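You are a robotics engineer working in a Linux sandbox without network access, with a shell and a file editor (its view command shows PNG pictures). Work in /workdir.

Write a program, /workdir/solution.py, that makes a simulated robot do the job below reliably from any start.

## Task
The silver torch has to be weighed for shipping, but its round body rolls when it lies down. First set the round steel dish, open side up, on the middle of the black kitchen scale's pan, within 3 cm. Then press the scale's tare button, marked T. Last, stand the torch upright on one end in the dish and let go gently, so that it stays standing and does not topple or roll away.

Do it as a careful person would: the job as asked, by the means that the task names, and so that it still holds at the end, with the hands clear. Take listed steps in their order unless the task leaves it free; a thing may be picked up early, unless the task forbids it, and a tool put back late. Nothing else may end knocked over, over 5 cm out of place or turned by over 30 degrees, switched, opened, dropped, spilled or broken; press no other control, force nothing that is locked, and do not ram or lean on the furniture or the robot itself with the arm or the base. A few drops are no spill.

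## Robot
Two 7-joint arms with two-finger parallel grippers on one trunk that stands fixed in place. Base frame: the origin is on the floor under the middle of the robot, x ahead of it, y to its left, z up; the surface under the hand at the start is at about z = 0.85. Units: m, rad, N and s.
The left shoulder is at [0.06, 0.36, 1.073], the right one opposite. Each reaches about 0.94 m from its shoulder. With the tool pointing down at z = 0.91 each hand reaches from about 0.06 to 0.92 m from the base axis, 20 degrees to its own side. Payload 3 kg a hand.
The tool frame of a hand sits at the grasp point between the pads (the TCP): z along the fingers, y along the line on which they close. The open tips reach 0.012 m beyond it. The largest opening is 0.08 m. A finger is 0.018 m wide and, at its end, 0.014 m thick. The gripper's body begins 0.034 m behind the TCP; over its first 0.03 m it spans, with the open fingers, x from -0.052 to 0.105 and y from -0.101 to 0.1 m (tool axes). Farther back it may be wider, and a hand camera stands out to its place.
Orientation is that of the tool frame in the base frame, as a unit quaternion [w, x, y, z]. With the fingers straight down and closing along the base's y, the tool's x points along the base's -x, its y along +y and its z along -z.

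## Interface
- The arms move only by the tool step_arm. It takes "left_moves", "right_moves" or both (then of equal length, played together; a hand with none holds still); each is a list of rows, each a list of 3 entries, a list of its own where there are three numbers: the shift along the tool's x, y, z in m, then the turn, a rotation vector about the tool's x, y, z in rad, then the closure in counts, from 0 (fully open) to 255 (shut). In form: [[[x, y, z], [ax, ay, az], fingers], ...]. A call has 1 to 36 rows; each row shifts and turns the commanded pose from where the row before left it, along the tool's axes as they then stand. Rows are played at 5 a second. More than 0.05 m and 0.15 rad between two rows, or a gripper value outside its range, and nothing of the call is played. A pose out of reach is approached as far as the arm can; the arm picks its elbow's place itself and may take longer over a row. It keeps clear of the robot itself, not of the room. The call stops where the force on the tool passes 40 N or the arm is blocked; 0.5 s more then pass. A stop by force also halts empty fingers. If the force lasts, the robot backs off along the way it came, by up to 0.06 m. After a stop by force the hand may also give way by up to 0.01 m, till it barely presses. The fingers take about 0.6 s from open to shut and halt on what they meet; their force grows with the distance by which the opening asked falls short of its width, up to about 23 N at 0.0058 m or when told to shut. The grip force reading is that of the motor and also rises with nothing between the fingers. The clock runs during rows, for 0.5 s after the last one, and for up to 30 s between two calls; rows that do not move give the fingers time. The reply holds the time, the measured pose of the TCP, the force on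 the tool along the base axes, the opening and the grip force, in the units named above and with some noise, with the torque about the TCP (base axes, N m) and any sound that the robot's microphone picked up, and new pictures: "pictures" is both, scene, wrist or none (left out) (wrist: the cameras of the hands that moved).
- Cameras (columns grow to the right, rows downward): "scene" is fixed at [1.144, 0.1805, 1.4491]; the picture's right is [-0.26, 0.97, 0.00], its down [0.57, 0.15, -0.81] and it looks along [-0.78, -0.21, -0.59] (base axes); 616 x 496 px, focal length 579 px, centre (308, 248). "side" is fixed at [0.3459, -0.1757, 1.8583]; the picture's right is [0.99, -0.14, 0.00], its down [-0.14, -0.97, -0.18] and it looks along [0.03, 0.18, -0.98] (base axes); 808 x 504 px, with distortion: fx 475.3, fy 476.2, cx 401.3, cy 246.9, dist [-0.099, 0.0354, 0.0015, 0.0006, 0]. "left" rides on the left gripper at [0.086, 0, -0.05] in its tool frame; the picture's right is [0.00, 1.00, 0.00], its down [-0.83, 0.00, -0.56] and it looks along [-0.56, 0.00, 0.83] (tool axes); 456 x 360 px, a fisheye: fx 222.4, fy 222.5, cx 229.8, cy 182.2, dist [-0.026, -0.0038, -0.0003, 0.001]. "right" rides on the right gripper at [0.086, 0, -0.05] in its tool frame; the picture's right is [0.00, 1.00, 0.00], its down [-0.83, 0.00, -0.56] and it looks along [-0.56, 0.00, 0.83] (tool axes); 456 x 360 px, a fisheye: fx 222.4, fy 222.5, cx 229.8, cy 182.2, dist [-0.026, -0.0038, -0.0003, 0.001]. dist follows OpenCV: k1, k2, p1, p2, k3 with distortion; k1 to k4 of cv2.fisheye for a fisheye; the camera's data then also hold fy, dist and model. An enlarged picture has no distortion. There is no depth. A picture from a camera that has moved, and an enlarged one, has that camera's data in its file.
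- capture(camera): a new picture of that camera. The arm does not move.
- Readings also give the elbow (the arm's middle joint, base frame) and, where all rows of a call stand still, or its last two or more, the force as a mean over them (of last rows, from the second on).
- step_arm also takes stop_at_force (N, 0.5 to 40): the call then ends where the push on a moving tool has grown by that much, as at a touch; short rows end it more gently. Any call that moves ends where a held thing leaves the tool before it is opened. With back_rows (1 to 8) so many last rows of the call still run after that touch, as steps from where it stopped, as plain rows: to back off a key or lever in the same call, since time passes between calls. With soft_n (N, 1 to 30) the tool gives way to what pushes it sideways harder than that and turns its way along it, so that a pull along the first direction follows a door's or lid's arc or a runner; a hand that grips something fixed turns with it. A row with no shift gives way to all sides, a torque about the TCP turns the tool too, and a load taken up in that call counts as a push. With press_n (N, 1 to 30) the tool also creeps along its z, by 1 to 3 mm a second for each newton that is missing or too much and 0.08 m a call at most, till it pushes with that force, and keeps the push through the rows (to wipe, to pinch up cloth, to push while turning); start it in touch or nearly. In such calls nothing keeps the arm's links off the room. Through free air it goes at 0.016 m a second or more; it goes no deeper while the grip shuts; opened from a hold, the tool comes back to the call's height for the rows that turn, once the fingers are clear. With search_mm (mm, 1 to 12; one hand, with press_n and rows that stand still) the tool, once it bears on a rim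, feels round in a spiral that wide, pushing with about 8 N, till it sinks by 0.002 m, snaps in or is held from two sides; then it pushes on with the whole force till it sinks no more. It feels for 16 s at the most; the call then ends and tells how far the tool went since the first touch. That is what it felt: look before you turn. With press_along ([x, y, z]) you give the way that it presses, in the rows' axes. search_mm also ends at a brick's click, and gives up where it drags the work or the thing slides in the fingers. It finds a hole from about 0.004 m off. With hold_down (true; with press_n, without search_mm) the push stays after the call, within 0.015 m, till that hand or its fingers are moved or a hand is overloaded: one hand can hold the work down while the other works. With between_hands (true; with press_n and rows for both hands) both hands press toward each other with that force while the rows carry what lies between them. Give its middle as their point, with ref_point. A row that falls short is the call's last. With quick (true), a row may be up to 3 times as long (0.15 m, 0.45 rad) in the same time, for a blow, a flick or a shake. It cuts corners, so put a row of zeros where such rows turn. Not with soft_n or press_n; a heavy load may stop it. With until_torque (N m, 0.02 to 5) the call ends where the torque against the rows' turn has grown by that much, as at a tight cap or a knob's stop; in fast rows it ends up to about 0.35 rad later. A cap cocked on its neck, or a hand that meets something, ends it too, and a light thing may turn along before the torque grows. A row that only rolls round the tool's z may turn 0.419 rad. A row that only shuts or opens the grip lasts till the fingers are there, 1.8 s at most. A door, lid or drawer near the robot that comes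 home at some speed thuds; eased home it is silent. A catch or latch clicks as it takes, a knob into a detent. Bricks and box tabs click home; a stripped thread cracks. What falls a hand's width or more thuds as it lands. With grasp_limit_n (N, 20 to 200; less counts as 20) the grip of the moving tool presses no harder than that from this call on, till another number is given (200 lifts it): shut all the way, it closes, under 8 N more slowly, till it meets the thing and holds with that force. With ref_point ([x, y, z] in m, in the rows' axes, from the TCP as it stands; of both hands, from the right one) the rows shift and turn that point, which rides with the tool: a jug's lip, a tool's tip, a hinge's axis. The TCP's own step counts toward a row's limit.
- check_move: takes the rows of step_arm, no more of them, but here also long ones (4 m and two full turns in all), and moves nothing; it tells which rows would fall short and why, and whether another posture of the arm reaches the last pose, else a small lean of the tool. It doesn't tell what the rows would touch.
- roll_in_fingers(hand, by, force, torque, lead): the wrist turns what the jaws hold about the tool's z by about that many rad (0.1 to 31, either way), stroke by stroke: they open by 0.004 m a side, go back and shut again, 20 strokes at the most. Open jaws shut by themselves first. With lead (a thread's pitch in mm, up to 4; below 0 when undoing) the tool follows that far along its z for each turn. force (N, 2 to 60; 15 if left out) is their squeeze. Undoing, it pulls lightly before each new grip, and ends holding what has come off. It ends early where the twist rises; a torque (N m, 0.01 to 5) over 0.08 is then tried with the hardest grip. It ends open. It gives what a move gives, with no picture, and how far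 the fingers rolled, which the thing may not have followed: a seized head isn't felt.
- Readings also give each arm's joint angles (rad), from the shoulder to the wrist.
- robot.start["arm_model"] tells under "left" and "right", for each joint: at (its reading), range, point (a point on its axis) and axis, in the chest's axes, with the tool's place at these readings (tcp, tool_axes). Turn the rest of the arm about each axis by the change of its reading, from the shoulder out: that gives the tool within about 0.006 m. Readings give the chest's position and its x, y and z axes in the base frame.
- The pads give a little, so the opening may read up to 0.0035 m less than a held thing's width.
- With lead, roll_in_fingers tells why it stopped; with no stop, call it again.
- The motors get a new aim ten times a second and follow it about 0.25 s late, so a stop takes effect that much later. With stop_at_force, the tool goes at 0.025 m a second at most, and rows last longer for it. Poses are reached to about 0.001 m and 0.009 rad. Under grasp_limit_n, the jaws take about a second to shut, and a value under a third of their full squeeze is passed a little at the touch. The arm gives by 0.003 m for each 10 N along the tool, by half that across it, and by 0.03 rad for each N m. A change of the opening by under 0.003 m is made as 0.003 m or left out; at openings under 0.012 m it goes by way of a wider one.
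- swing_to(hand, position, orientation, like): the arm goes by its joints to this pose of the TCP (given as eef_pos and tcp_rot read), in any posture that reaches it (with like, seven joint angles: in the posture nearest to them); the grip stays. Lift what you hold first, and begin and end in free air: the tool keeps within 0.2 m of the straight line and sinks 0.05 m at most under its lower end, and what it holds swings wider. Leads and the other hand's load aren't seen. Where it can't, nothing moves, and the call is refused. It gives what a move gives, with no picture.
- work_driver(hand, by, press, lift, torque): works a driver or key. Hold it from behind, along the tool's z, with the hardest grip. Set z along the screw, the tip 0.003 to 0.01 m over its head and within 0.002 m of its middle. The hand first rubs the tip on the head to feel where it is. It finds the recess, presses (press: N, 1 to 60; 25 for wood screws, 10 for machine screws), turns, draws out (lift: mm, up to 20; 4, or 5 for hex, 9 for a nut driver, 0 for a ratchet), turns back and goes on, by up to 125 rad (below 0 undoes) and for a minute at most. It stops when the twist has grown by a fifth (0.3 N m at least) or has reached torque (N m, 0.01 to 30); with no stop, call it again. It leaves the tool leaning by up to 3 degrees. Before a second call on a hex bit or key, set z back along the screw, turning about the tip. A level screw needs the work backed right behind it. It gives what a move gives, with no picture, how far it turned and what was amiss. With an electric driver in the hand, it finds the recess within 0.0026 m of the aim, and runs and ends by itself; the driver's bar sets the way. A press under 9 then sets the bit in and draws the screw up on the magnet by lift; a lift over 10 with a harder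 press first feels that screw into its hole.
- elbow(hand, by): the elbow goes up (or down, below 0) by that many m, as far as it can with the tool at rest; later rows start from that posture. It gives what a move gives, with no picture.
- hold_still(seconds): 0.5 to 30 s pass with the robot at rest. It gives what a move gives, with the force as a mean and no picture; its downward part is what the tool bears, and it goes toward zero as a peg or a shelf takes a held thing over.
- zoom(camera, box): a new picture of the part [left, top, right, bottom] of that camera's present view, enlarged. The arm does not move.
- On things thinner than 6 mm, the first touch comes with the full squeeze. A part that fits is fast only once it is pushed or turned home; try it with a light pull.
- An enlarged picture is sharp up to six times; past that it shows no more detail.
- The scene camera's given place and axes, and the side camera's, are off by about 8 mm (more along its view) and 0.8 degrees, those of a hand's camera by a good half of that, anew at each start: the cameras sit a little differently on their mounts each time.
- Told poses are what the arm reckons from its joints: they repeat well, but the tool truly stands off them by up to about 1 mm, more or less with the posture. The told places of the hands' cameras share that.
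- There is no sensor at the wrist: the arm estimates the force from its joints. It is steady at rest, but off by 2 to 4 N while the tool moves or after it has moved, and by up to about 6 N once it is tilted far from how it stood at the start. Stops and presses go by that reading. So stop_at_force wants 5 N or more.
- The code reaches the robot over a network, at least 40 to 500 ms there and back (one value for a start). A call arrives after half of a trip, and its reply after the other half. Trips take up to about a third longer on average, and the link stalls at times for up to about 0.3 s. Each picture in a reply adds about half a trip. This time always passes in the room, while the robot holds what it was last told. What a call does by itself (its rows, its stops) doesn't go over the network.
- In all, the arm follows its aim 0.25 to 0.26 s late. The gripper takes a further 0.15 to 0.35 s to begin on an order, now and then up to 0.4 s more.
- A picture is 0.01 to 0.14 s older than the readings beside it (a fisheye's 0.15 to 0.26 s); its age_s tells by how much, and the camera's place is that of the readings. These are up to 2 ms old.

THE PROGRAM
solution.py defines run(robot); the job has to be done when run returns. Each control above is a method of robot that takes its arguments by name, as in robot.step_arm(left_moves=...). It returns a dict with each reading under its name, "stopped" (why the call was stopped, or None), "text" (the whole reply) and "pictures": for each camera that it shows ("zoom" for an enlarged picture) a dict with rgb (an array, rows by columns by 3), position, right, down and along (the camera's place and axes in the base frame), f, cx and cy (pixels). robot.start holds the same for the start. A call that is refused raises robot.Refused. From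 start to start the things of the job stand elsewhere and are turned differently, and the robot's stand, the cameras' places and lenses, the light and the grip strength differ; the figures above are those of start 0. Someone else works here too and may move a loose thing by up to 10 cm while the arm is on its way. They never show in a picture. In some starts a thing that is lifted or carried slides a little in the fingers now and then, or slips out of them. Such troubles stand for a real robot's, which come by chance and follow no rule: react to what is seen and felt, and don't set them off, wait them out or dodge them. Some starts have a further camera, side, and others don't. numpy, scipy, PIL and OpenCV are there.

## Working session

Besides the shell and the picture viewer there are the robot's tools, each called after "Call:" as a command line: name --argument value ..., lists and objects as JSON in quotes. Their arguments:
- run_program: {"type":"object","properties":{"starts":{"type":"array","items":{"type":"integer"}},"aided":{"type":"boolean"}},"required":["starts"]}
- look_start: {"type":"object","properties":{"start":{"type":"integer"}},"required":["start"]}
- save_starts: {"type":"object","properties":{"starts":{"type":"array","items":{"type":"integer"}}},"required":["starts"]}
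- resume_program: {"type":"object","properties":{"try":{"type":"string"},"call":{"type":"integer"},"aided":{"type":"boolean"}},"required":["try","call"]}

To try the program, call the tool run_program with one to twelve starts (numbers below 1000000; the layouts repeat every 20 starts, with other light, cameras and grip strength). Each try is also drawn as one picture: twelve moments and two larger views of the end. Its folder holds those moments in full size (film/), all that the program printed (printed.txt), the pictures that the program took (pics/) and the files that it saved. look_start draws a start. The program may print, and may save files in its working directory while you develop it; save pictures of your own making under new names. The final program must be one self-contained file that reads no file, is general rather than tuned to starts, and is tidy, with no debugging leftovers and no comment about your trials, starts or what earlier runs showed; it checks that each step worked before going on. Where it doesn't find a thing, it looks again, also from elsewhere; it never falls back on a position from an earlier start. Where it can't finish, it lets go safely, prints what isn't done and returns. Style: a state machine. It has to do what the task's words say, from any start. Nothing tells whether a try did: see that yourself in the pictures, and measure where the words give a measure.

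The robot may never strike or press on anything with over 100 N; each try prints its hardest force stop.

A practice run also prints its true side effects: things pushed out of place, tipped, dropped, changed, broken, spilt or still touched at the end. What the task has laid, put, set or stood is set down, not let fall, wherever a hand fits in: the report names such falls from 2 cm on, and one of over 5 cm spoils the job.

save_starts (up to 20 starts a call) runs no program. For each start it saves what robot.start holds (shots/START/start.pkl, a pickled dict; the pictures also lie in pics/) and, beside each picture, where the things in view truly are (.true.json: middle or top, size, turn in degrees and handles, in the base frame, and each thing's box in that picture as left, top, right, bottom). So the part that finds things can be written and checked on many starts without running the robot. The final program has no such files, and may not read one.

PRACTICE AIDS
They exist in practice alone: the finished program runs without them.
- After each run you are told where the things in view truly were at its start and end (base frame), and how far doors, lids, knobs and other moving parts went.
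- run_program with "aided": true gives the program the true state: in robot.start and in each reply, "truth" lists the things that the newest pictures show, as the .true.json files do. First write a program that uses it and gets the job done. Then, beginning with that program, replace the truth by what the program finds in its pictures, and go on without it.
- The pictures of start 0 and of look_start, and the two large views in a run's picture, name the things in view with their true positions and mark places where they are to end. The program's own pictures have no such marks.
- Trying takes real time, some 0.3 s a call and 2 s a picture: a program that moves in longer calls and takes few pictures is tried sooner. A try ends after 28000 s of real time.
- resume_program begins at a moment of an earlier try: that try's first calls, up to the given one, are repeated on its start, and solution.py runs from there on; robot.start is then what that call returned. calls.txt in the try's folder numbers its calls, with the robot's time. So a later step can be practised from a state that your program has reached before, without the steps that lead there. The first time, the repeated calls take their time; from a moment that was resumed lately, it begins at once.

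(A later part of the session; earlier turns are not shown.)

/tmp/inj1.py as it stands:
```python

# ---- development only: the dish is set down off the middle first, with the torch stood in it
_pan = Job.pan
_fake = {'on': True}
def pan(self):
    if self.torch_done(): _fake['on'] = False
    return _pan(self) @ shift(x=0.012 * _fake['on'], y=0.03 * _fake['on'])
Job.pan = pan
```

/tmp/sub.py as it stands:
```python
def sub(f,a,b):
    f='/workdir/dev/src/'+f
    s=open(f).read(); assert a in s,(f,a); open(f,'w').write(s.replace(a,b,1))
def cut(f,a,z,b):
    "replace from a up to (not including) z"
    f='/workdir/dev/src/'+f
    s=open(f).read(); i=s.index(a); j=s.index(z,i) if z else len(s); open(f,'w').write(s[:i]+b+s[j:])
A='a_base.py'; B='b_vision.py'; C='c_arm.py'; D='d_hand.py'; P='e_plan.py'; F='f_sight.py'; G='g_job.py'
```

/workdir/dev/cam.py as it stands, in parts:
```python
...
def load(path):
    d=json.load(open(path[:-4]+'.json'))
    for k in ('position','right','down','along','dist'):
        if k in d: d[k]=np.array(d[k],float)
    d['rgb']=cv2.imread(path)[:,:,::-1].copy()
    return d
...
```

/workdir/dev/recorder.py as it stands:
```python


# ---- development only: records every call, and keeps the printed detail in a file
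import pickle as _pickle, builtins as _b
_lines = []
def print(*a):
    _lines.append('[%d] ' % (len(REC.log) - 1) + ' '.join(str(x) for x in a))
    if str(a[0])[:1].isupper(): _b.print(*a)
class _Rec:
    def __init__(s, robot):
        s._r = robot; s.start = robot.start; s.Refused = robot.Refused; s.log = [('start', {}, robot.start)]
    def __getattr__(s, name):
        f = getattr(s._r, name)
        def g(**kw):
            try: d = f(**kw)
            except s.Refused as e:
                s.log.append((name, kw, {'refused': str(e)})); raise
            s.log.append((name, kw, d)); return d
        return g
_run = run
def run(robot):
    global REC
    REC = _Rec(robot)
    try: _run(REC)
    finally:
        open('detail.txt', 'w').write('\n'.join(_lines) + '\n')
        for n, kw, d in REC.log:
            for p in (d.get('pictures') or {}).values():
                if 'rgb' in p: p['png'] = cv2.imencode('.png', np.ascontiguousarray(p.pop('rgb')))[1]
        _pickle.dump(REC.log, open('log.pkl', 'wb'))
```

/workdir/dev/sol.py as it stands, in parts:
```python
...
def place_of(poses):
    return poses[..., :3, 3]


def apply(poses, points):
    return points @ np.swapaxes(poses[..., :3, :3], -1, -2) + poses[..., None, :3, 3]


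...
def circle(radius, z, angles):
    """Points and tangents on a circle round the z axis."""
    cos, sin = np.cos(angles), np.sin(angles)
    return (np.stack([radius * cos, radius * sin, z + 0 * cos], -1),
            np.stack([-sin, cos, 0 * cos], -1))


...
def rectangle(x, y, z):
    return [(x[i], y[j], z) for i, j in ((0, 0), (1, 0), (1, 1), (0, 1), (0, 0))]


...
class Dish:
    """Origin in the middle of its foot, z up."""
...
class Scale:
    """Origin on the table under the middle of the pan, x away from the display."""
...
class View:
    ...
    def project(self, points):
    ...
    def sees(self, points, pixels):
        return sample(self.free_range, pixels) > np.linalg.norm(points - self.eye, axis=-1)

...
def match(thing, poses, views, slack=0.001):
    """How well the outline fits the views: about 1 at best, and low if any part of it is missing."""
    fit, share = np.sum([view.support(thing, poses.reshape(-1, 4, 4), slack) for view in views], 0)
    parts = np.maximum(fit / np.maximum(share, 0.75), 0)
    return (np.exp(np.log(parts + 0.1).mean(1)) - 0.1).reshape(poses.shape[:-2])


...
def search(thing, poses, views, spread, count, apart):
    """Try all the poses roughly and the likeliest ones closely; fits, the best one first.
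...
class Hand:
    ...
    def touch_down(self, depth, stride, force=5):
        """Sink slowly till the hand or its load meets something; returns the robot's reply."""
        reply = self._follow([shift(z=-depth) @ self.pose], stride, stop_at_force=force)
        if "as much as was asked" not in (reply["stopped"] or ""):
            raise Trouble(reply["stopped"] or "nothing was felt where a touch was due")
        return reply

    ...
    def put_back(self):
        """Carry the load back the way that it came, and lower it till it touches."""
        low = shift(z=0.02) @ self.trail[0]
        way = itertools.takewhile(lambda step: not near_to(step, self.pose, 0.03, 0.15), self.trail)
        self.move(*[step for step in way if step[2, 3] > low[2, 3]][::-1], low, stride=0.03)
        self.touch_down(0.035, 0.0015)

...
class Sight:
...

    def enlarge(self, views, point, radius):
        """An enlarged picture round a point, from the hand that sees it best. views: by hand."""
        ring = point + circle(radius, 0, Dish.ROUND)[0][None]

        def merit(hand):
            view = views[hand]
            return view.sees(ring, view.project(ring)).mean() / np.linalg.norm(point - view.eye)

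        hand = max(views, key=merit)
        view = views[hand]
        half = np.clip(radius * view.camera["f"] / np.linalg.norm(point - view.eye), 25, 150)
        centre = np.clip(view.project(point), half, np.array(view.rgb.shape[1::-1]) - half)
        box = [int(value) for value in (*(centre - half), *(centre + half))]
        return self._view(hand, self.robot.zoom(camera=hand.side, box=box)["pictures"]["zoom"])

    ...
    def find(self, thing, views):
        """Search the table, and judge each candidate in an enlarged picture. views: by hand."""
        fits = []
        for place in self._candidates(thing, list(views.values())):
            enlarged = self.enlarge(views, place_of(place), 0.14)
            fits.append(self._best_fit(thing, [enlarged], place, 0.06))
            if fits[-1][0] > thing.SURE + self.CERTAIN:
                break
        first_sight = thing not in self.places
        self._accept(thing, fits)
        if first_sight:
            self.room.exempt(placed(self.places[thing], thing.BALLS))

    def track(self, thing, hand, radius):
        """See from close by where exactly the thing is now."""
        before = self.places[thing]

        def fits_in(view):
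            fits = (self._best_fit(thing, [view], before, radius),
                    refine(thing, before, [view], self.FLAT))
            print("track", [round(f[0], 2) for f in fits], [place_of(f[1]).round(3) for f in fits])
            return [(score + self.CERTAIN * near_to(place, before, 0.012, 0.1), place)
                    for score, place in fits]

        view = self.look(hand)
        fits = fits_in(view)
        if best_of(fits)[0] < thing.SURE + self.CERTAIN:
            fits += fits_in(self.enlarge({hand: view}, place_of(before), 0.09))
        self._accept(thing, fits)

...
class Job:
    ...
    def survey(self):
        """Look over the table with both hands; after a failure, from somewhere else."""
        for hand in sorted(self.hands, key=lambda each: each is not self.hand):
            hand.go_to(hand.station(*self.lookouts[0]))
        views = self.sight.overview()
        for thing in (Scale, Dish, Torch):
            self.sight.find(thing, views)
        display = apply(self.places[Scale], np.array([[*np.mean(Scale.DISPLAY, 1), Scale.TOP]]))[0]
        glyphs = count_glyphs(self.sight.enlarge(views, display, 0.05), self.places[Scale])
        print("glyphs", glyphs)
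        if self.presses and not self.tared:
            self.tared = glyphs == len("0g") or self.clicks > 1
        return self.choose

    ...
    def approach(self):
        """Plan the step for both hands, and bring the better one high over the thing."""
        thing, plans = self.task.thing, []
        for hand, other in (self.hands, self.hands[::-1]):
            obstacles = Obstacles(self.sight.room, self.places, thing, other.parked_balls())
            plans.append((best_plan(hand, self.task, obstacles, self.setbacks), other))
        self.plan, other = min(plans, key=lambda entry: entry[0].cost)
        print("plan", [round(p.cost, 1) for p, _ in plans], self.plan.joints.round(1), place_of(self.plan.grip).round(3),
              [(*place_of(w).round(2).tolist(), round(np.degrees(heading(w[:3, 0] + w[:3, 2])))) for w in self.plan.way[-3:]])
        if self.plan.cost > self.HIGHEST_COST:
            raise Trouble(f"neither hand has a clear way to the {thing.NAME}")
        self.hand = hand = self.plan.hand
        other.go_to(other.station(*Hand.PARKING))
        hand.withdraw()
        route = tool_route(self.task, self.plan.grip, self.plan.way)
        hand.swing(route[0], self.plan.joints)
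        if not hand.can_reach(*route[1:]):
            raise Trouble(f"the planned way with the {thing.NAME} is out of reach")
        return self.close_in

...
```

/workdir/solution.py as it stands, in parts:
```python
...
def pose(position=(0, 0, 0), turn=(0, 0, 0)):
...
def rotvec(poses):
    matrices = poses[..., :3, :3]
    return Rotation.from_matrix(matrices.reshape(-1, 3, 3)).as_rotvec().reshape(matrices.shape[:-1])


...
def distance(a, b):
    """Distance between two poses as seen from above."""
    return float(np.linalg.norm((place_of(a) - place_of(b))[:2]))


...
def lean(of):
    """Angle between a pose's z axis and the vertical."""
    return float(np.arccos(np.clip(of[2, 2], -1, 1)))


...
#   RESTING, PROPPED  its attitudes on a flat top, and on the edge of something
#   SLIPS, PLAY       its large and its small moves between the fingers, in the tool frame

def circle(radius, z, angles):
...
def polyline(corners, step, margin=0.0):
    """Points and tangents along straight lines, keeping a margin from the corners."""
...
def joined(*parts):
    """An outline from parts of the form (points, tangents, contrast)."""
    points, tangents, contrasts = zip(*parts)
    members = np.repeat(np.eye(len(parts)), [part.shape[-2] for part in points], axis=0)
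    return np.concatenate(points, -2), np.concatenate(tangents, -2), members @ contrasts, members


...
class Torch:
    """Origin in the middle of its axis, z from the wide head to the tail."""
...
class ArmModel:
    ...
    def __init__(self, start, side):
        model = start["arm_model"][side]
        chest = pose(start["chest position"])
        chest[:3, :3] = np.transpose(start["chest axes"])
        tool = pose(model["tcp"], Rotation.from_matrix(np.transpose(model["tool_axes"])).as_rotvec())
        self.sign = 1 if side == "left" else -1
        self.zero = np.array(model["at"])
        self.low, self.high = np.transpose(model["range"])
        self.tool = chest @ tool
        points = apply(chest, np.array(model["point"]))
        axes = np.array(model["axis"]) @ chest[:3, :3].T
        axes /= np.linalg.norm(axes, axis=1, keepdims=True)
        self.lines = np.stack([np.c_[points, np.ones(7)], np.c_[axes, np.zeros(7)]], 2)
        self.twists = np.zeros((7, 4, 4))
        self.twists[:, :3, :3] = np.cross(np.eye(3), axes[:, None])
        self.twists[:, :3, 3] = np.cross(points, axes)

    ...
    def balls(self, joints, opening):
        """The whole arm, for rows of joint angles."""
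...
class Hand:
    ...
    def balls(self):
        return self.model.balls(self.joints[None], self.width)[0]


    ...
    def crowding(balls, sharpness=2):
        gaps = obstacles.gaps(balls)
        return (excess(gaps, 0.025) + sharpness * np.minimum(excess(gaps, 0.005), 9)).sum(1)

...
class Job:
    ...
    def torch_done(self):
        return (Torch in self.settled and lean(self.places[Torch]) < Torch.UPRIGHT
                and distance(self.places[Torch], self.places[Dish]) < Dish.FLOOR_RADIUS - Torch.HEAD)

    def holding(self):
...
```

View /tmp/x.png

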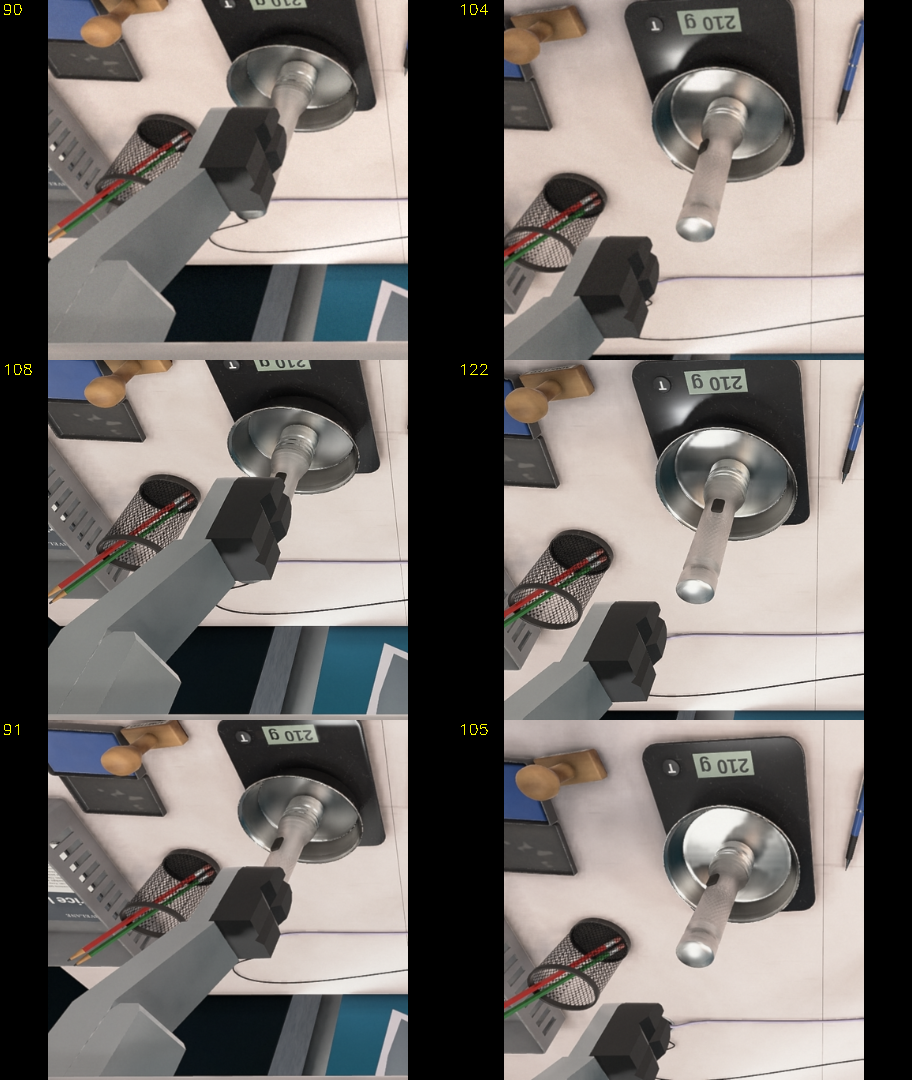

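```bash
cd /workdir; cat > /tmp/mg.py <<'E'
import sys,re,glob,pickle; sys.path.insert(0,'/workdir/dev')
import numpy as np
tr,fa=[],[]
for r in sorted(glob.glob('/workdir/runs/01[4-9]*'))+sorted(glob.glob('/workdir/runs/02*')):
    log=pickle.load(open(r+'/log.pkl','rb')); T={}; Ts=[]
    for n,kw,d in log:
        T=dict(T); T.update({t['name']:t for t in d.get('truth',[])}); Ts.append(T)
    st=''
    for l in open(r+'/detail.txt'):
        m=re.match(r'\[(\d+)\] (.*)',l)
        if not m: continue
        i,s=int(m[1]),m[2]
        if s.startswith('--'): st=s[3:]
        m=re.match(r'(fit|loose) torch (\S+) \[(.*)\] (\S+)',s)
        if m and 'torch' in Ts[i]:
            p=np.array(m[3].split(),float); e=np.linalg.norm(p-Ts[i]['torch']['centre'])
            row=(float(m[2]),m[1],st,r[-11:-8]+r[-2:],i,p.round(2).tolist(),round(e,3))
            if e<0.02 and m[1]=='fit': tr.append(row)
            elif e>0.05: fa.append(row)
print(len(tr),len(fa))
for x in sorted(tr)[:22]: print('T',*x)
for x in sorted(fa)[::-1][:22]: print('F',*x)
E
python /tmp/mg.py
```

```text
273 403
T 0.32 fit close_in 01774 93 [0.46, -0.28, 0.87] 0.015
T 0.33 fit close_in 01553 139 [0.53, 0.08, 0.87] 0.003
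T 0.34 fit close_in 01553 168 [0.45, 0.05, 0.87] 0.003
T 0.35 fit close_in 01453 307 [0.51, -0.0, 0.87] 0.004
T 0.36 fit close_in 01453 205 [0.51, -0.0, 0.87] 0.004
T 0.36 fit close_in 01453 210 [0.51, -0.0, 0.87] 0.004
T 0.37 fit close_in 01453 108 [0.48, -0.25, 0.87] 0.005
T 0.37 fit close_in 01660 70 [0.41, -0.29, 0.87] 0.004
T 0.38 fit close_in 01453 209 [0.5, 0.01, 0.87] 0.016
T 0.38 fit close_in 01771 66 [0.44, -0.21, 0.87] 0.004
T 0.39 fit close_in 01453 226 [0.51, -0.0, 0.87] 0.004
T 0.39 fit close_in 01553 169 [0.45, 0.05, 0.87] 0.003
T 0.39 fit close_in 01775 87 [0.42, -0.4, 0.87] 0.004
T 0.39 fit survey 01667 10 [0.34, -0.07, 0.87] 0.006
T 0.4 fit close_in 01453 135 [0.48, -0.25, 0.87] 0.004
T 0.4 fit close_in 01453 389 [0.51, -0.0, 0.87] 0.004
T 0.4 fit close_in 01660 67 [0.41, -0.29, 0.87] 0.004
T 0.4 fit close_in 01775 88 [0.42, -0.4, 0.87] 0.004
T 0.41 fit close_in 01453 132 [0.48, -0.25, 0.87] 0.004
T 0.41 fit close_in 01453 136 [0.48, -0.25, 0.87] 0.004
T 0.41 fit close_in 01459 65 [0.5, -0.32, 0.87] 0.015
T 0.41 fit close_in 01544 137 [0.48, 0.11, 0.87] 0.003
F 0.42 loose survey 01777 94 [0.74, -0.4, 0.89] 0.492
F 0.42 loose survey 01772 127 [0.76, -0.3, 0.91] 0.512
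F 0.41 loose survey 01774 109 [0.38, 0.46, 0.9] 0.46
F 0.41 loose survey 01774 109 [0.38, 0.46, 0.9] 0.46
F 0.41 loose survey 01772 127 [0.79, -0.29, 0.89] 0.527
F 0.41 loose survey 01667 112 [0.74, -0.35, 0.88] 0.494
F 0.41 loose survey 01667 77 [0.74, -0.35, 0.88] 0.489
F 0.4 loose survey 01774 109 [0.39, 0.46, 0.88] 0.465
F 0.4 loose survey 01561 10 [0.73, -0.3, 0.9] 0.327
F 0.4 loose close_in 01459 65 [0.49, -0.38, 0.9] 0.086
F 0.39 loose survey 01775 15 [0.64, -0.56, 0.9] 0.278
F 0.39 loose survey 01667 75 [0.74, -0.36, 0.88] 0.492
F 0.39 loose survey 01457 10 [0.7, -0.39, 0.89] 0.363
F 0.38 loose survey 01776 72 [0.35, 0.48, 0.88] 0.767
F 0.37 loose survey 01777 96 [0.71, -0.52, 0.91] 0.6
F 0.37 loose survey 01777 95 [0.36, 0.4, 0.89] 0.422
F 0.37 loose survey 01775 113 [0.67, -0.58, 0.88] 0.667
F 0.37 loose survey 01662 86 [0.46, 0.42, 0.89] 0.514
F 0.37 loose survey 01457 118 [0.7, -0.39, 0.89] 0.485
F 0.36 loose survey 01776 11 [0.35, 0.49, 0.88] 0.769
F 0.36 loose survey 01544 11 [0.46, 0.55, 0.9] 0.716
F 0.36 fit survey 01777 95 [0.35, 0.39, 0.87] 0.424
```

```bash
cd /workdir; cat > /tmp/e41.py <<'E'
from sub import *
import re
cut(F,'    def enlarge(self','        hand = max(views, key=merit)','''    def enlarge(self, views, points, radius):
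        """An enlarged picture round some points, from the hand that sees them best."""
        point = points.mean(0)
        ring = point + circle(radius, 0, Dish.ROUND)[0]

        def merit(hand):
            view = views[hand]
            inner, outer = (view.sees(at, view.project(at)).mean() for at in (points, ring))
            return inner ** 3 * outer / np.linalg.norm(point - view.eye)

''')
sub(F,'self.enlarge(views, place_of(place), 0.14)','self.enlarge(views, apply(place, thing.BALLS[:, :3]), 0.14)')
sub(F,'self.enlarge({hand: view}, place_of(before), 0.09)','self.enlarge({hand: view}, place_of(before)[None], 0.09)')
sub(G,'''        display = apply(self.places[Scale], np.array([[*np.mean(Scale.DISPLAY, 1), Scale.TOP]]))[0]
''','''        display = apply(self.places[Scale], np.array(rectangle(*Scale.DISPLAY, Scale.TOP)[1:]))
''')
sub(D,'self.touch_down(0.035, 0.0015)','self.touch_down(0.06, 0.0015)')
for f in (F,G):
    p='/workdir/dev/src/'+f; L=open(p).read().split('\n')
    for i,l in enumerate(L):
        if re.search(r'print\("(--|[a-z])',l) or l.lstrip().startswith('[(*place_of(w)'): L[i]=l+' #DEV'
    open(p,'w').write('\n'.join(L))
E
cd /tmp && python /tmp/e41.py; cd /workdir/dev; cat > build.sh <<'E'
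#!/bin/bash
cd /workdir/dev; cat src/*.py > sol.py; grep -v '#DEV' sol.py > final.py
if [ "$1" = "rec" ]; then cat sol.py recorder.py > ../solution.py; elif [ "$1" = "final" ]; then cp final.py ../solution.py; fi
E
./build.sh rec; grep -c DEV sol.py; awk 'length>100{print FILENAME":"FNR": "length": "$0}' final.py; python -m pyflakes final.py; python -m pycodestyle --max-line-length=100 final.py | head; python - <<'E'
import re,collections
s=open('/workdir/dev/final.py').read()
c=collections.Counter(re.findall(r'[A-Za-z_][A-Za-z_0-9]*',s))
names=set(re.findall(r'def (\w+)',s))|set(re.findall(r'\b[A-Z][A-Z_]{2,}\b',s))|set(re.findall(r'self\.(\w+)',s))
print([n for n in names if c[n]<2])
E
```

```text
11
final.py:195: 103:     BALLS = np.array([(x, y, 0, 0.04) for x in np.linspace(-0.095, 0.06, 5) for y in (-0.05, 0, 0.05)])
final.py:278: 101:     EDGES = joined(*[(*polyline(np.multiply(line, (0.001, 0.001 * side, 0.001)), 0.002), dark * side)
final.py:436: 101:     """How well the outline fits the views: about 1 at best, and low if any part of it is missing."""
final.py:543: 101:         top = np.maximum.accumulate(cv2.fillConvexPoly(top, cv2.convexHull(cv2.findNonZero(top)), 1))
final.py:612: 101:         tool = pose(model["tcp"], Rotation.from_matrix(np.transpose(model["tool_axes"])).as_rotvec())
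final.py:641: 101:             rates = np.concatenate([np.cross(axes, place_of(tool)[:, None] - points), 0.3 * axes], 2)
final.py:666: 103:         arm = np.stack([np.c_[centres, np.full(len(centres), radius)] for centres, radius in links], 1)
final.py:685: 101:         self.pose = pose(reply[f"{self.side}_eef_pos"], Rotation.from_quat((x, y, z, w)).as_rotvec())
final.py:700: 102:             count = max(np.linalg.norm(place_of(step)) / stride, np.linalg.norm(rotvec(step)) / angle)
final.py:740: 102:         """Go to a high pose by the joints, to arrive in a chosen posture; else in a straight line."""
final.py:920: 101:     cost += sum(crowding(model.balls(step, 0.08)) for step in np.linspace(hand.joints, first, 5)[1:])
final.py:1035: 101:         return search(thing, np.concatenate(spots[:, None] @ attitudes), views, spread, count, apart)
final.py:1149: 101:                 and distance(self.places[Torch], self.places[Dish]) < Dish.FLOOR_RADIUS - Torch.HEAD)
['MORPH_OPEN', 'INTER_LINEAR', 'BORDER_CONSTANT', 'MORPH_ELLIPSE']
python3.13: No module named pyflakes
python3.13: No module named pycodestyle
```

```bash
cd /workdir; cat > /tmp/e42.py <<'E'
from sub import *
sub(A,'''    BALLS = np.array([(x, y, 0, 0.04) for x in np.linspace(-0.095, 0.06, 5) for y in (-0.05, 0, 0.05)])
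''','''    BALLS = np.array([(x, y, 0, 0.04) for x in np.linspace(-0.095, 0.06, 5)
                      for y in (-0.05, 0, 0.05)])
''')
sub(A,'''    EDGES = joined(*[(*polyline(np.multiply(line, (0.001, 0.001 * side, 0.001)), 0.002), dark * side)
''','''    EDGES = joined(*[(*polyline(np.multiply(line, (1, side, 1)) / 1000, 0.002), dark * side)
''')
sub(B,'"""How well the outline fits the views: about 1 at best, and low if any part of it is missing."""','"""How well the outline fits the views: about 1 at best, and low if any part is missing."""')
sub(B,'''        top = np.maximum.accumulate(cv2.fillConvexPoly(top, cv2.convexHull(cv2.findNonZero(top)), 1))
''','''        cv2.fillConvexPoly(top, cv2.convexHull(cv2.findNonZero(top)), 1)
        top = np.maximum.accumulate(top)
''')
sub(C,'''        chest = pose(start["chest position"])
        chest[:3, :3] = np.transpose(start["chest axes"])
        tool = pose(model["tcp"], Rotation.from_matrix(np.transpose(model["tool_axes"])).as_rotvec())
''','''        chest = pose(start["chest position"], rotvec(np.transpose(start["chest axes"])))
        tool = pose(model["tcp"], rotvec(np.transpose(model["tool_axes"])))
''')
sub(C,'''            rates = np.concatenate([np.cross(axes, place_of(tool)[:, None] - points), 0.3 * axes], 2)
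''','''            rates = np.dstack([np.cross(axes, place_of(tool)[:, None] - points), 0.3 * axes])
''')
sub(C,'''        arm = np.stack([np.c_[centres, np.full(len(centres), radius)] for centres, radius in links], 1)
''','''        arm = np.stack([np.insert(centres, 3, radius, 1) for centres, radius in links], 1)
''')
sub(D,'''        self.pose = pose(reply[f"{self.side}_eef_pos"], Rotation.from_quat((x, y, z, w)).as_rotvec())
''','''        attitude = Rotation.from_quat((x, y, z, w))
        self.pose = pose(reply[f"{self.side}_eef_pos"], attitude.as_rotvec())
''')
sub(D,'''            count = max(np.linalg.norm(place_of(step)) / stride, np.linalg.norm(rotvec(step)) / angle)
''','''            count = np.linalg.norm([place_of(step) / stride, rotvec(step) / angle], axis=1).max()
''')
sub(D,'"""Go to a high pose by the joints, to arrive in a chosen posture; else in a straight line."""','"""Go to a high pose by the joints, to arrive in a chosen posture; if refused, straight."""')
sub(P,'''    cost += sum(crowding(model.balls(step, 0.08)) for step in np.linspace(hand.joints, first, 5)[1:])
''','''    for step in np.linspace(hand.joints, first, 5)[1:]:
        cost += crowding(model.balls(step, 0.08))
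''')
sub(F,'''        return search(thing, np.concatenate(spots[:, None] @ attitudes), views, spread, count, apart)
''','''        poses = np.concatenate(spots[:, None] @ attitudes)
        return search(thing, poses, views, spread, count, apart)
''')
sub(G,'''        return (Torch in self.settled and lean(self.places[Torch]) < Torch.UPRIGHT
                and distance(self.places[Torch], self.places[Dish]) < Dish.FLOOR_RADIUS - Torch.HEAD)
''','''        play = Dish.FLOOR_RADIUS - Torch.HEAD
        return (Torch in self.settled and lean(self.places[Torch]) < Torch.UPRIGHT
                and distance(self.places[Torch], self.places[Dish]) < play)
''')
sub(A,'''#   SLIPS, PLAY       its large and its small moves between the fingers, in the tool frame
''','''#   HELD_WIDTH        the range of the opening while the fingers hold it
#   SLIPS, PLAY       its large and its small moves between the fingers, in the tool frame
''')
E
cd /tmp && python /tmp/e42.py; cd /workdir/dev; ./build.sh rec; awk 'length>100{print FILENAME":"FNR": "length": "$0}' final.py; cat /tmp/inj1.py >> ../solution.py; python -c "import sys; sys.path.insert(0,'/workdir'); import solution"; python -c "
import pickle; s=pickle.load(open('/workdir/shots/0/start.pkl','rb')); print(s['chest axes'])"
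```

```text
[[1.0, -0.0002, 0.0], [0.0002, 1.0, 0.0], [0.0, 0.0, 1.0]]
```

Call:
run_program --starts '[73,77]' --aided true

```text
start 73: the program ran to its end; ended at 368 s after 211 calls; force stops 0; side effects: none; picture: runs/018_start73/film.png
truly, at the start (base frame, m): steel parts dish middle [0.391, 0.077, 0.871], turned -112.0 degrees; kitchen scale pan top [0.678, 0.081, 0.868], turned -87.0 degrees; kitchen scale tare button middle [0.577, 0.021, 0.869], slid to -0.0 (shut 0.0, open 0.002); torch middle [0.469, -0.224, 0.872], turned -71.0 degrees; parts dish top [0.391, 0.077, 0.864], turned -112.0 degrees; rubber stamp middle [0.58, -0.09, 0.889], turned -82.0 degrees; ink pad middle [0.64, -0.19, 0.858], turned -94.0 degrees; pen middle [0.64, 0.22, 0.855], turned -10.0 degrees; index card middle [0.58, -0.37, 0.851], turned -85.0 degrees; lid middle [0.59, -0.51, 1.06], turned -70.0 degrees; grey laptop right key middle [0.675, 0.373, 0.873], slid to -0.0 (shut 0.0, open 0.002); kitchen scale middle [0.66, 0.08, 0.859], turned -87.0 degrees; grey laptop end key middle [0.692, 0.373, 0.873], slid to -0.0 (shut 0.0, open 0.002); grey laptop down key middle [0.675, 0.391, 0.873], slid to -0.0 (shut 0.0, open 0.002); grey laptop pgdn key middle [0.71, 0.373, 0.873], slid to -0.0 (shut 0.0, open 0.002); grey laptop up key middle [0.674, 0.409, 0.873], slid to -0.0 (shut 0.0, open 0.002)
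truly, at the end (base frame, m): steel parts dish middle [0.68, 0.088, 0.889], turned -145.0 degrees; kitchen scale pan top [0.678, 0.081, 0.868], turned -87.0 degrees; kitchen scale tare button middle [0.577, 0.021, 0.869], slid to -0.0 (shut 0.0, open 0.002); torch middle [0.678, 0.086, 0.964], turned 58.0 degrees; parts dish top [0.68, 0.088, 0.882], turned -145.0 degrees; lid middle [0.59, -0.51, 1.06], turned -70.0 degrees; rubber stamp middle [0.58, -0.09, 0.889], turned -82.0 degrees; index card middle [0.58, -0.37, 0.851], turned -85.0 degrees; ink pad middle [0.64, -0.19, 0.858], turned -94.0 degrees; demo flyer middle [0.435, 0.47, 0.85], its own corners [[0.35, 0.373, 0.85], [0.498, 0.358, 0.85], [0.52, 0.567, 0.85], [0.372, 0.582, 0.85]], 100% lying open; pen middle [0.64, 0.22, 0.855], turned -10.0 degrees; water bottle middle [0.59, -0.51, 0.956], turned -70.0 degrees; grey laptop right key middle [0.675, 0.373, 0.873], slid to -0.0 (shut 0.0, open 0.002); grey laptop down key middle [0.675, 0.391, 0.873], slid to -0.0 (shut 0.0, open 0.002); grey laptop up key middle [0.674, 0.409, 0.873], slid to -0.0 (shut 0.0, open 0.002); grey laptop end key middle [0.692, 0.373, 0.873], slid to -0.0 (shut 0.0, open 0.002)
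truly, parts that move: kitchen scale tare button slides from 0 (shut) to 2 (open) mm: -0 at the start, -0 to 1.6 on the way, -0 at the end; grey laptop right key slides from 0 (shut) to 2 (open) mm: -0 at the start, -0 to -0 on the way, -0 at the end; grey laptop end key slides from 0 (shut) to 2 (open) mm: -0 at the start, -0 to -0 on the way, -0 at the end; grey laptop down key slides from 0 (shut) to 2 (open) mm: -0 at the start, -0 to -0 on the way, -0 at the end; grey laptop pgdn key slides from 0 (shut) to 2 (open) mm: -0 at the start, -0 to -0 on the way, -0 at the end; grey laptop up key slides from 0 (shut) to 2 (open) mm: -0 at the start, -0 to -0 on the way, -0 at the end; right cupboard left door turns from 0 (shut) to 100 (open) degrees: 0 at the start, 0 to 0 on the way, 0 at the end; grey laptop pgup key slides from 0 (shut) to 2 (open) mm: -0 at the start, -0 to -0 on the way, -0 at the end
Done: the dish is on the pan, the scale is tared and the torch stands in the dish.

start 77: the program ran to its end; ended at 336 s after 224 calls; force stops 0; side effects: none; picture: runs/018_start77/film.png
truly, at the start (base frame, m): steel parts dish middle [0.363, 0.098, 0.871], turned -90.0 degrees; kitchen scale pan top [0.628, 0.081, 0.868], turned -87.0 degrees; kitchen scale tare button middle [0.527, 0.02, 0.869], slid to -0.0 (shut 0.0, open 0.002); torch middle [0.341, -0.342, 0.872], turned -113.0 degrees; parts dish top [0.363, 0.098, 0.864], turned -90.0 degrees; ink pad middle [0.59, -0.19, 0.858], turned -94.0 degrees; pen middle [0.59, 0.22, 0.855], turned -10.0 degrees; rubber stamp middle [0.53, -0.09, 0.889], turned -82.0 degrees; lid middle [0.54, -0.51, 1.06], turned -70.0 degrees; pencil middle [0.773, -0.167, 0.927], turned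 -90.0 degrees; index card middle [0.53, -0.37, 0.851], turned -85.0 degrees; grey laptop right key middle [0.625, 0.373, 0.873], slid to -0.0 (shut 0.0, open 0.002); pencil middle [0.787, -0.167, 0.927], turned -90.0 degrees; grey laptop end key middle [0.643, 0.373, 0.873], slid to -0.0 (shut 0.0, open 0.002); grey laptop down key middle [0.625, 0.391, 0.873], slid to -0.0 (shut 0.0, open 0.002); kitchen scale middle [0.61, 0.08, 0.859], turned -87.0 degrees
truly, at the end (base frame, m): steel parts dish middle [0.629, 0.084, 0.889], turned -65.0 degrees; kitchen scale pan top [0.628, 0.081, 0.868], turned -87.0 degrees; kitchen scale tare button middle [0.527, 0.02, 0.869], slid to -0.0 (shut 0.0, open 0.002); torch middle [0.621, 0.083, 0.964], turned 28.0 degrees; parts dish top [0.629, 0.084, 0.882], turned -65.0 degrees; lid middle [0.54, -0.51, 1.06], turned -70.0 degrees; rubber stamp middle [0.53, -0.09, 0.889], turned -82.0 degrees; ink pad middle [0.59, -0.19, 0.858], turned -94.0 degrees; index card middle [0.53, -0.37, 0.851], turned -85.0 degrees; pen middle [0.59, 0.22, 0.855], turned -10.0 degrees; water bottle middle [0.54, -0.51, 0.956], turned -70.0 degrees; demo flyer middle [0.385, 0.47, 0.85], its own corners [[0.301, 0.373, 0.85], [0.448, 0.358, 0.85], [0.47, 0.567, 0.85], [0.322, 0.582, 0.85]], 100% lying open; grey laptop right key middle [0.625, 0.373, 0.873], slid to -0.0 (shut 0.0, open 0.002); grey laptop down key middle [0.625, 0.391, 0.873], slid to -0.0 (shut 0.0, open 0.002); grey laptop end key middle [0.643, 0.373, 0.873], slid to -0.0 (shut 0.0, open 0.002); grey laptop up key middle [0.624, 0.409, 0.873], slid to -0.0 (shut 0.0, open 0.002)
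truly, parts that move: kitchen scale tare button slides from 0 (shut) to 2 (open) mm: -0 at the start, -0 to 1.5 on the way, -0 at the end; grey laptop right key slides from 0 (shut) to 2 (open) mm: -0 at the start, -0 to -0 on the way, -0 at the end; grey laptop end key slides from 0 (shut) to 2 (open) mm: -0 at the start, -0 to -0 on the way, -0 at the end; grey laptop down key slides from 0 (shut) to 2 (open) mm: -0 at the start, -0 to -0 on the way, -0 at the end; grey laptop up key slides from 0 (shut) to 2 (open) mm: -0 at the start, -0 to -0 on the way, -0 at the end; grey laptop left key slides from 0 (shut) to 2 (open) mm: -0 at the start, -0 to -0 on the way, -0 at the end; grey laptop pgdn key slides from 0 (shut) to 2 (open) mm: -0 at the start, -0 to -0 on the way, -0 at the end; grey laptop pgup key slides from 0 (shut) to 2 (open) mm: -0 at the start, -0 to -0 on the way, -0 at the end
The dish is not where it was seen before.
The dish is not where it was seen before.
Done: the dish is on the pan, the scale is tared and the torch stands in the dish.
```

```bash
cd /workdir; grep -v "loose\|plan" runs/018_start77/detail.txt | cut -c1-110 | grep -B9 "not where"; python - <<'E'
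import pickle
log=pickle.load(open('/workdir/runs/018_start77/log.pkl','rb')); last=None
for i,(n,kw,d) in enumerate(log):
    for t in d.get('truth',[]):
        if t['name']=='steel parts dish':
            c=[round(x,2) for x in t['centre']]
            if c!=last: print(i,t['centre'],t['tilt']); last=c
E
```

```text
[10] fit torch 0.56 [ 0.34  -0.342  0.869] 1.61
[11] glyphs 2
[11] -- choose
[11] -- approach
[14] -- close_in
[16] fit dish 0.62 [0.362 0.099 0.85 ] 0.0
[16] track [0.62, 0.66] [array([0.362, 0.099, 0.85 ]), array([0.362, 0.099, 0.85 ])]
[19] fit dish 0.64 [0.36  0.089 0.85 ] 0.0
[19] track [0.64, 0.61] [array([0.36 , 0.089, 0.85 ]), array([0.36 , 0.089, 0.85 ])]
[19] The dish is not where it was seen before.
[19] -- choose
[19] -- approach
[23] -- close_in
[26] fit dish 0.63 [0.357 0.018 0.85 ] 0.0
[26] track [0.63, 0.12] [array([0.357, 0.018, 0.85 ]), array([0.346, 0.078, 0.85 ])]
[26] The dish is not where it was seen before.
0 [0.363, 0.098, 0.871] 0
18 [0.361, 0.059, 0.871] 0
19 [0.359, 0.03, 0.871] 0
20 [0.358, 0.015, 0.871] 0
37 [0.354, 0.019, 0.872] 1
38 [0.634, 0.112, 0.972] 3
40 [0.64, 0.113, 0.916] 1
42 [0.64, 0.114, 0.889] 0
146 [0.638, 0.115, 0.889] 1
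147 [0.623, 0.083, 0.984] 2
149 [0.629, 0.084, 0.914] 0
151 [0.629, 0.084, 0.889] 0
```

```bash
cd /workdir; cat > /tmp/mv.py <<'E'
import pickle,glob,re,numpy as np
for r in sorted(glob.glob('/workdir/runs/01*')):
    try: log=pickle.load(open(r+'/log.pkl','rb')); det=open(r+'/detail.txt').read()
    except: continue
    states=[(int(a),b) for a,b in re.findall(r'\[(\d+)\] -- (\w+)',det)]
    last={}; st={}; touched=set(); rep=set()
    for i,(n,kw,d) in enumerate(log):
        st.update(d)
        s=[b for a,b in states if a<i][-1:] 
        for t in d.get('truth',[]):
            if t['name'] in('steel parts dish','torch','kitchen scale'):
                c=np.array(t['centre']); k=t['name']
                if k in last and np.linalg.norm(c-last[k])>0.012 and abs(c[2]-last[k][2])<0.004 and s and s[0] in('close_in','take','approach','press') and k not in rep:
                    dist=min(np.linalg.norm(np.array(st[h+'_eef_pos'])-last[k]) for h in('left','right'))
                    a0=[a for a,b in states if a<i][-1]
                    print(r[-11:],k[-5:],i,s[0],i-a0,n,round(dist,3),round(np.linalg.norm(c-last[k]),3)); rep.add(k)
                last[k]=c
E
python /tmp/mv.py
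```

```text
010_start44  dish 15 close_in 4 step_arm 0.096 0.042
010_start51  dish 15 close_in 4 step_arm 0.094 0.013
011_start54 torch 63 close_in 4 step_arm 0.049 0.071
012_start56  dish 20 close_in 4 step_arm 0.096 0.024
014_start53 torch 66 close_in 4 step_arm 0.053 0.068
014_start57  dish 21 close_in 4 step_arm 0.095 0.028
014_start59 torch 64 close_in 4 step_arm 0.047 0.064
015_start53  dish 18 close_in 4 step_arm 0.096 0.052
016_start62 torch 69 close_in 4 step_arm 0.05 0.075
016_start64  dish 16 close_in 4 step_arm 0.097 0.058
016_start69  dish 16 close_in 4 step_arm 0.096 0.016
017_start72  dish 17 close_in 4 step_arm 0.094 0.036
017_start79  dish 17 close_in 4 step_arm 0.096 0.033
018_start77  dish 18 close_in 4 step_arm 0.096 0.039
```

```bash
cd /workdir; for r in 010_start51 016_start69 012_start56 017_start79; do echo == $r; grep -v "loose\|plan" runs/$r/detail.txt | cut -c1-110 | sed -n 8,22p; done
```

```text
== 010_start51
[11] -- close_in
[13] fit dish 0.62 [0.389 0.082 0.85 ] 0.0
[16] fit dish 0.75 [0.387 0.086 0.85 ] 0.0
[16] -- take
[18] Setback in take: the fingers missed the dish
[18] -- recover
[19] -- survey
[27] fit scale 0.85 [0.678 0.182 0.85 ] 0.0
[28] fit dish 0.1 [0.433 0.023 0.85 ] 0.0
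[29] fit torch 0.77 [ 0.439 -0.209  0.869] 1.61
[30] glyphs 2
[30] -- choose
[30] -- approach
[32] -- close_in
[34] fit dish 0.69 [ 0.43 -0.    0.85] 0.0
== 016_start69
[12] -- close_in
[14] fit dish 0.66 [0.41 0.05 0.85] 0.0
[14] track [0.66, 0.65] [array([0.41, 0.05, 0.85]), array([0.411, 0.05 , 0.85 ])]
[17] fit dish 0.61 [0.406 0.035 0.85 ] 0.0
[17] track [0.61, 0.73] [array([0.406, 0.035, 0.85 ]), array([0.406, 0.035, 0.85 ])]
[17] The dish is not where it was seen before.
[17] -- choose
[17] -- approach
[21] -- close_in
[24] fit dish 0.56 [ 0.396 -0.003  0.85 ] 0.0
[24] track [0.56, 0.1] [array([ 0.396, -0.003,  0.85 ]), array([0.392, 0.026, 0.85 ])]
[24] The dish is not where it was seen before.
[24] -- choose
[24] -- approach
[28] -- close_in
== 012_start56
[12] fit torch 0.2 [0.306 0.248 0.932] 0.0
[13] fit torch 0.2 [0.286 0.197 0.869] 1.61
[14] glyphs 2
[14] -- choose
[14] -- approach
[16] -- close_in
[18] fit dish 0.65 [0.364 0.212 0.85 ] 0.0
[21] fit dish 0.73 [0.371 0.199 0.85 ] 0.0
[21] -- take
[22] Setback in take: stopped in row 11 (left hand): the force on the tool changed by as much as was asked; th
[22] -- recover
[22] -- survey
[30] fit scale 0.85 [0.628 0.182 0.85 ] 0.0
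[31] fit dish 0.87 [0.393 0.156 0.85 ] 0.0
[32] fit torch 0.52 [ 0.376 -0.285  0.869] 1.61
== 017_start79
[13] -- close_in
[15] fit dish 0.76 [0.402 0.204 0.85 ] 0.0
[15] track [0.76, 0.8] [array([0.402, 0.204, 0.85 ]), array([0.402, 0.204, 0.85 ])]
[18] fit dish 0.89 [0.399 0.177 0.85 ] 0.0
[18] track [0.89, 0.27] [array([0.399, 0.177, 0.85 ]), array([0.401, 0.187, 0.85 ])]
[18] The dish is not where it was seen before.
[18] -- choose
[18] -- approach
[22] -- close_in
[25] fit dish 0.74 [0.395 0.146 0.85 ] 0.0
[25] track [0.74, 0.11] [array([0.395, 0.146, 0.85 ]), array([0.401, 0.162, 0.85 ])]
[25] The dish is not where it was seen before.
[25] -- choose
[25] -- approach
[29] -- close_in
```

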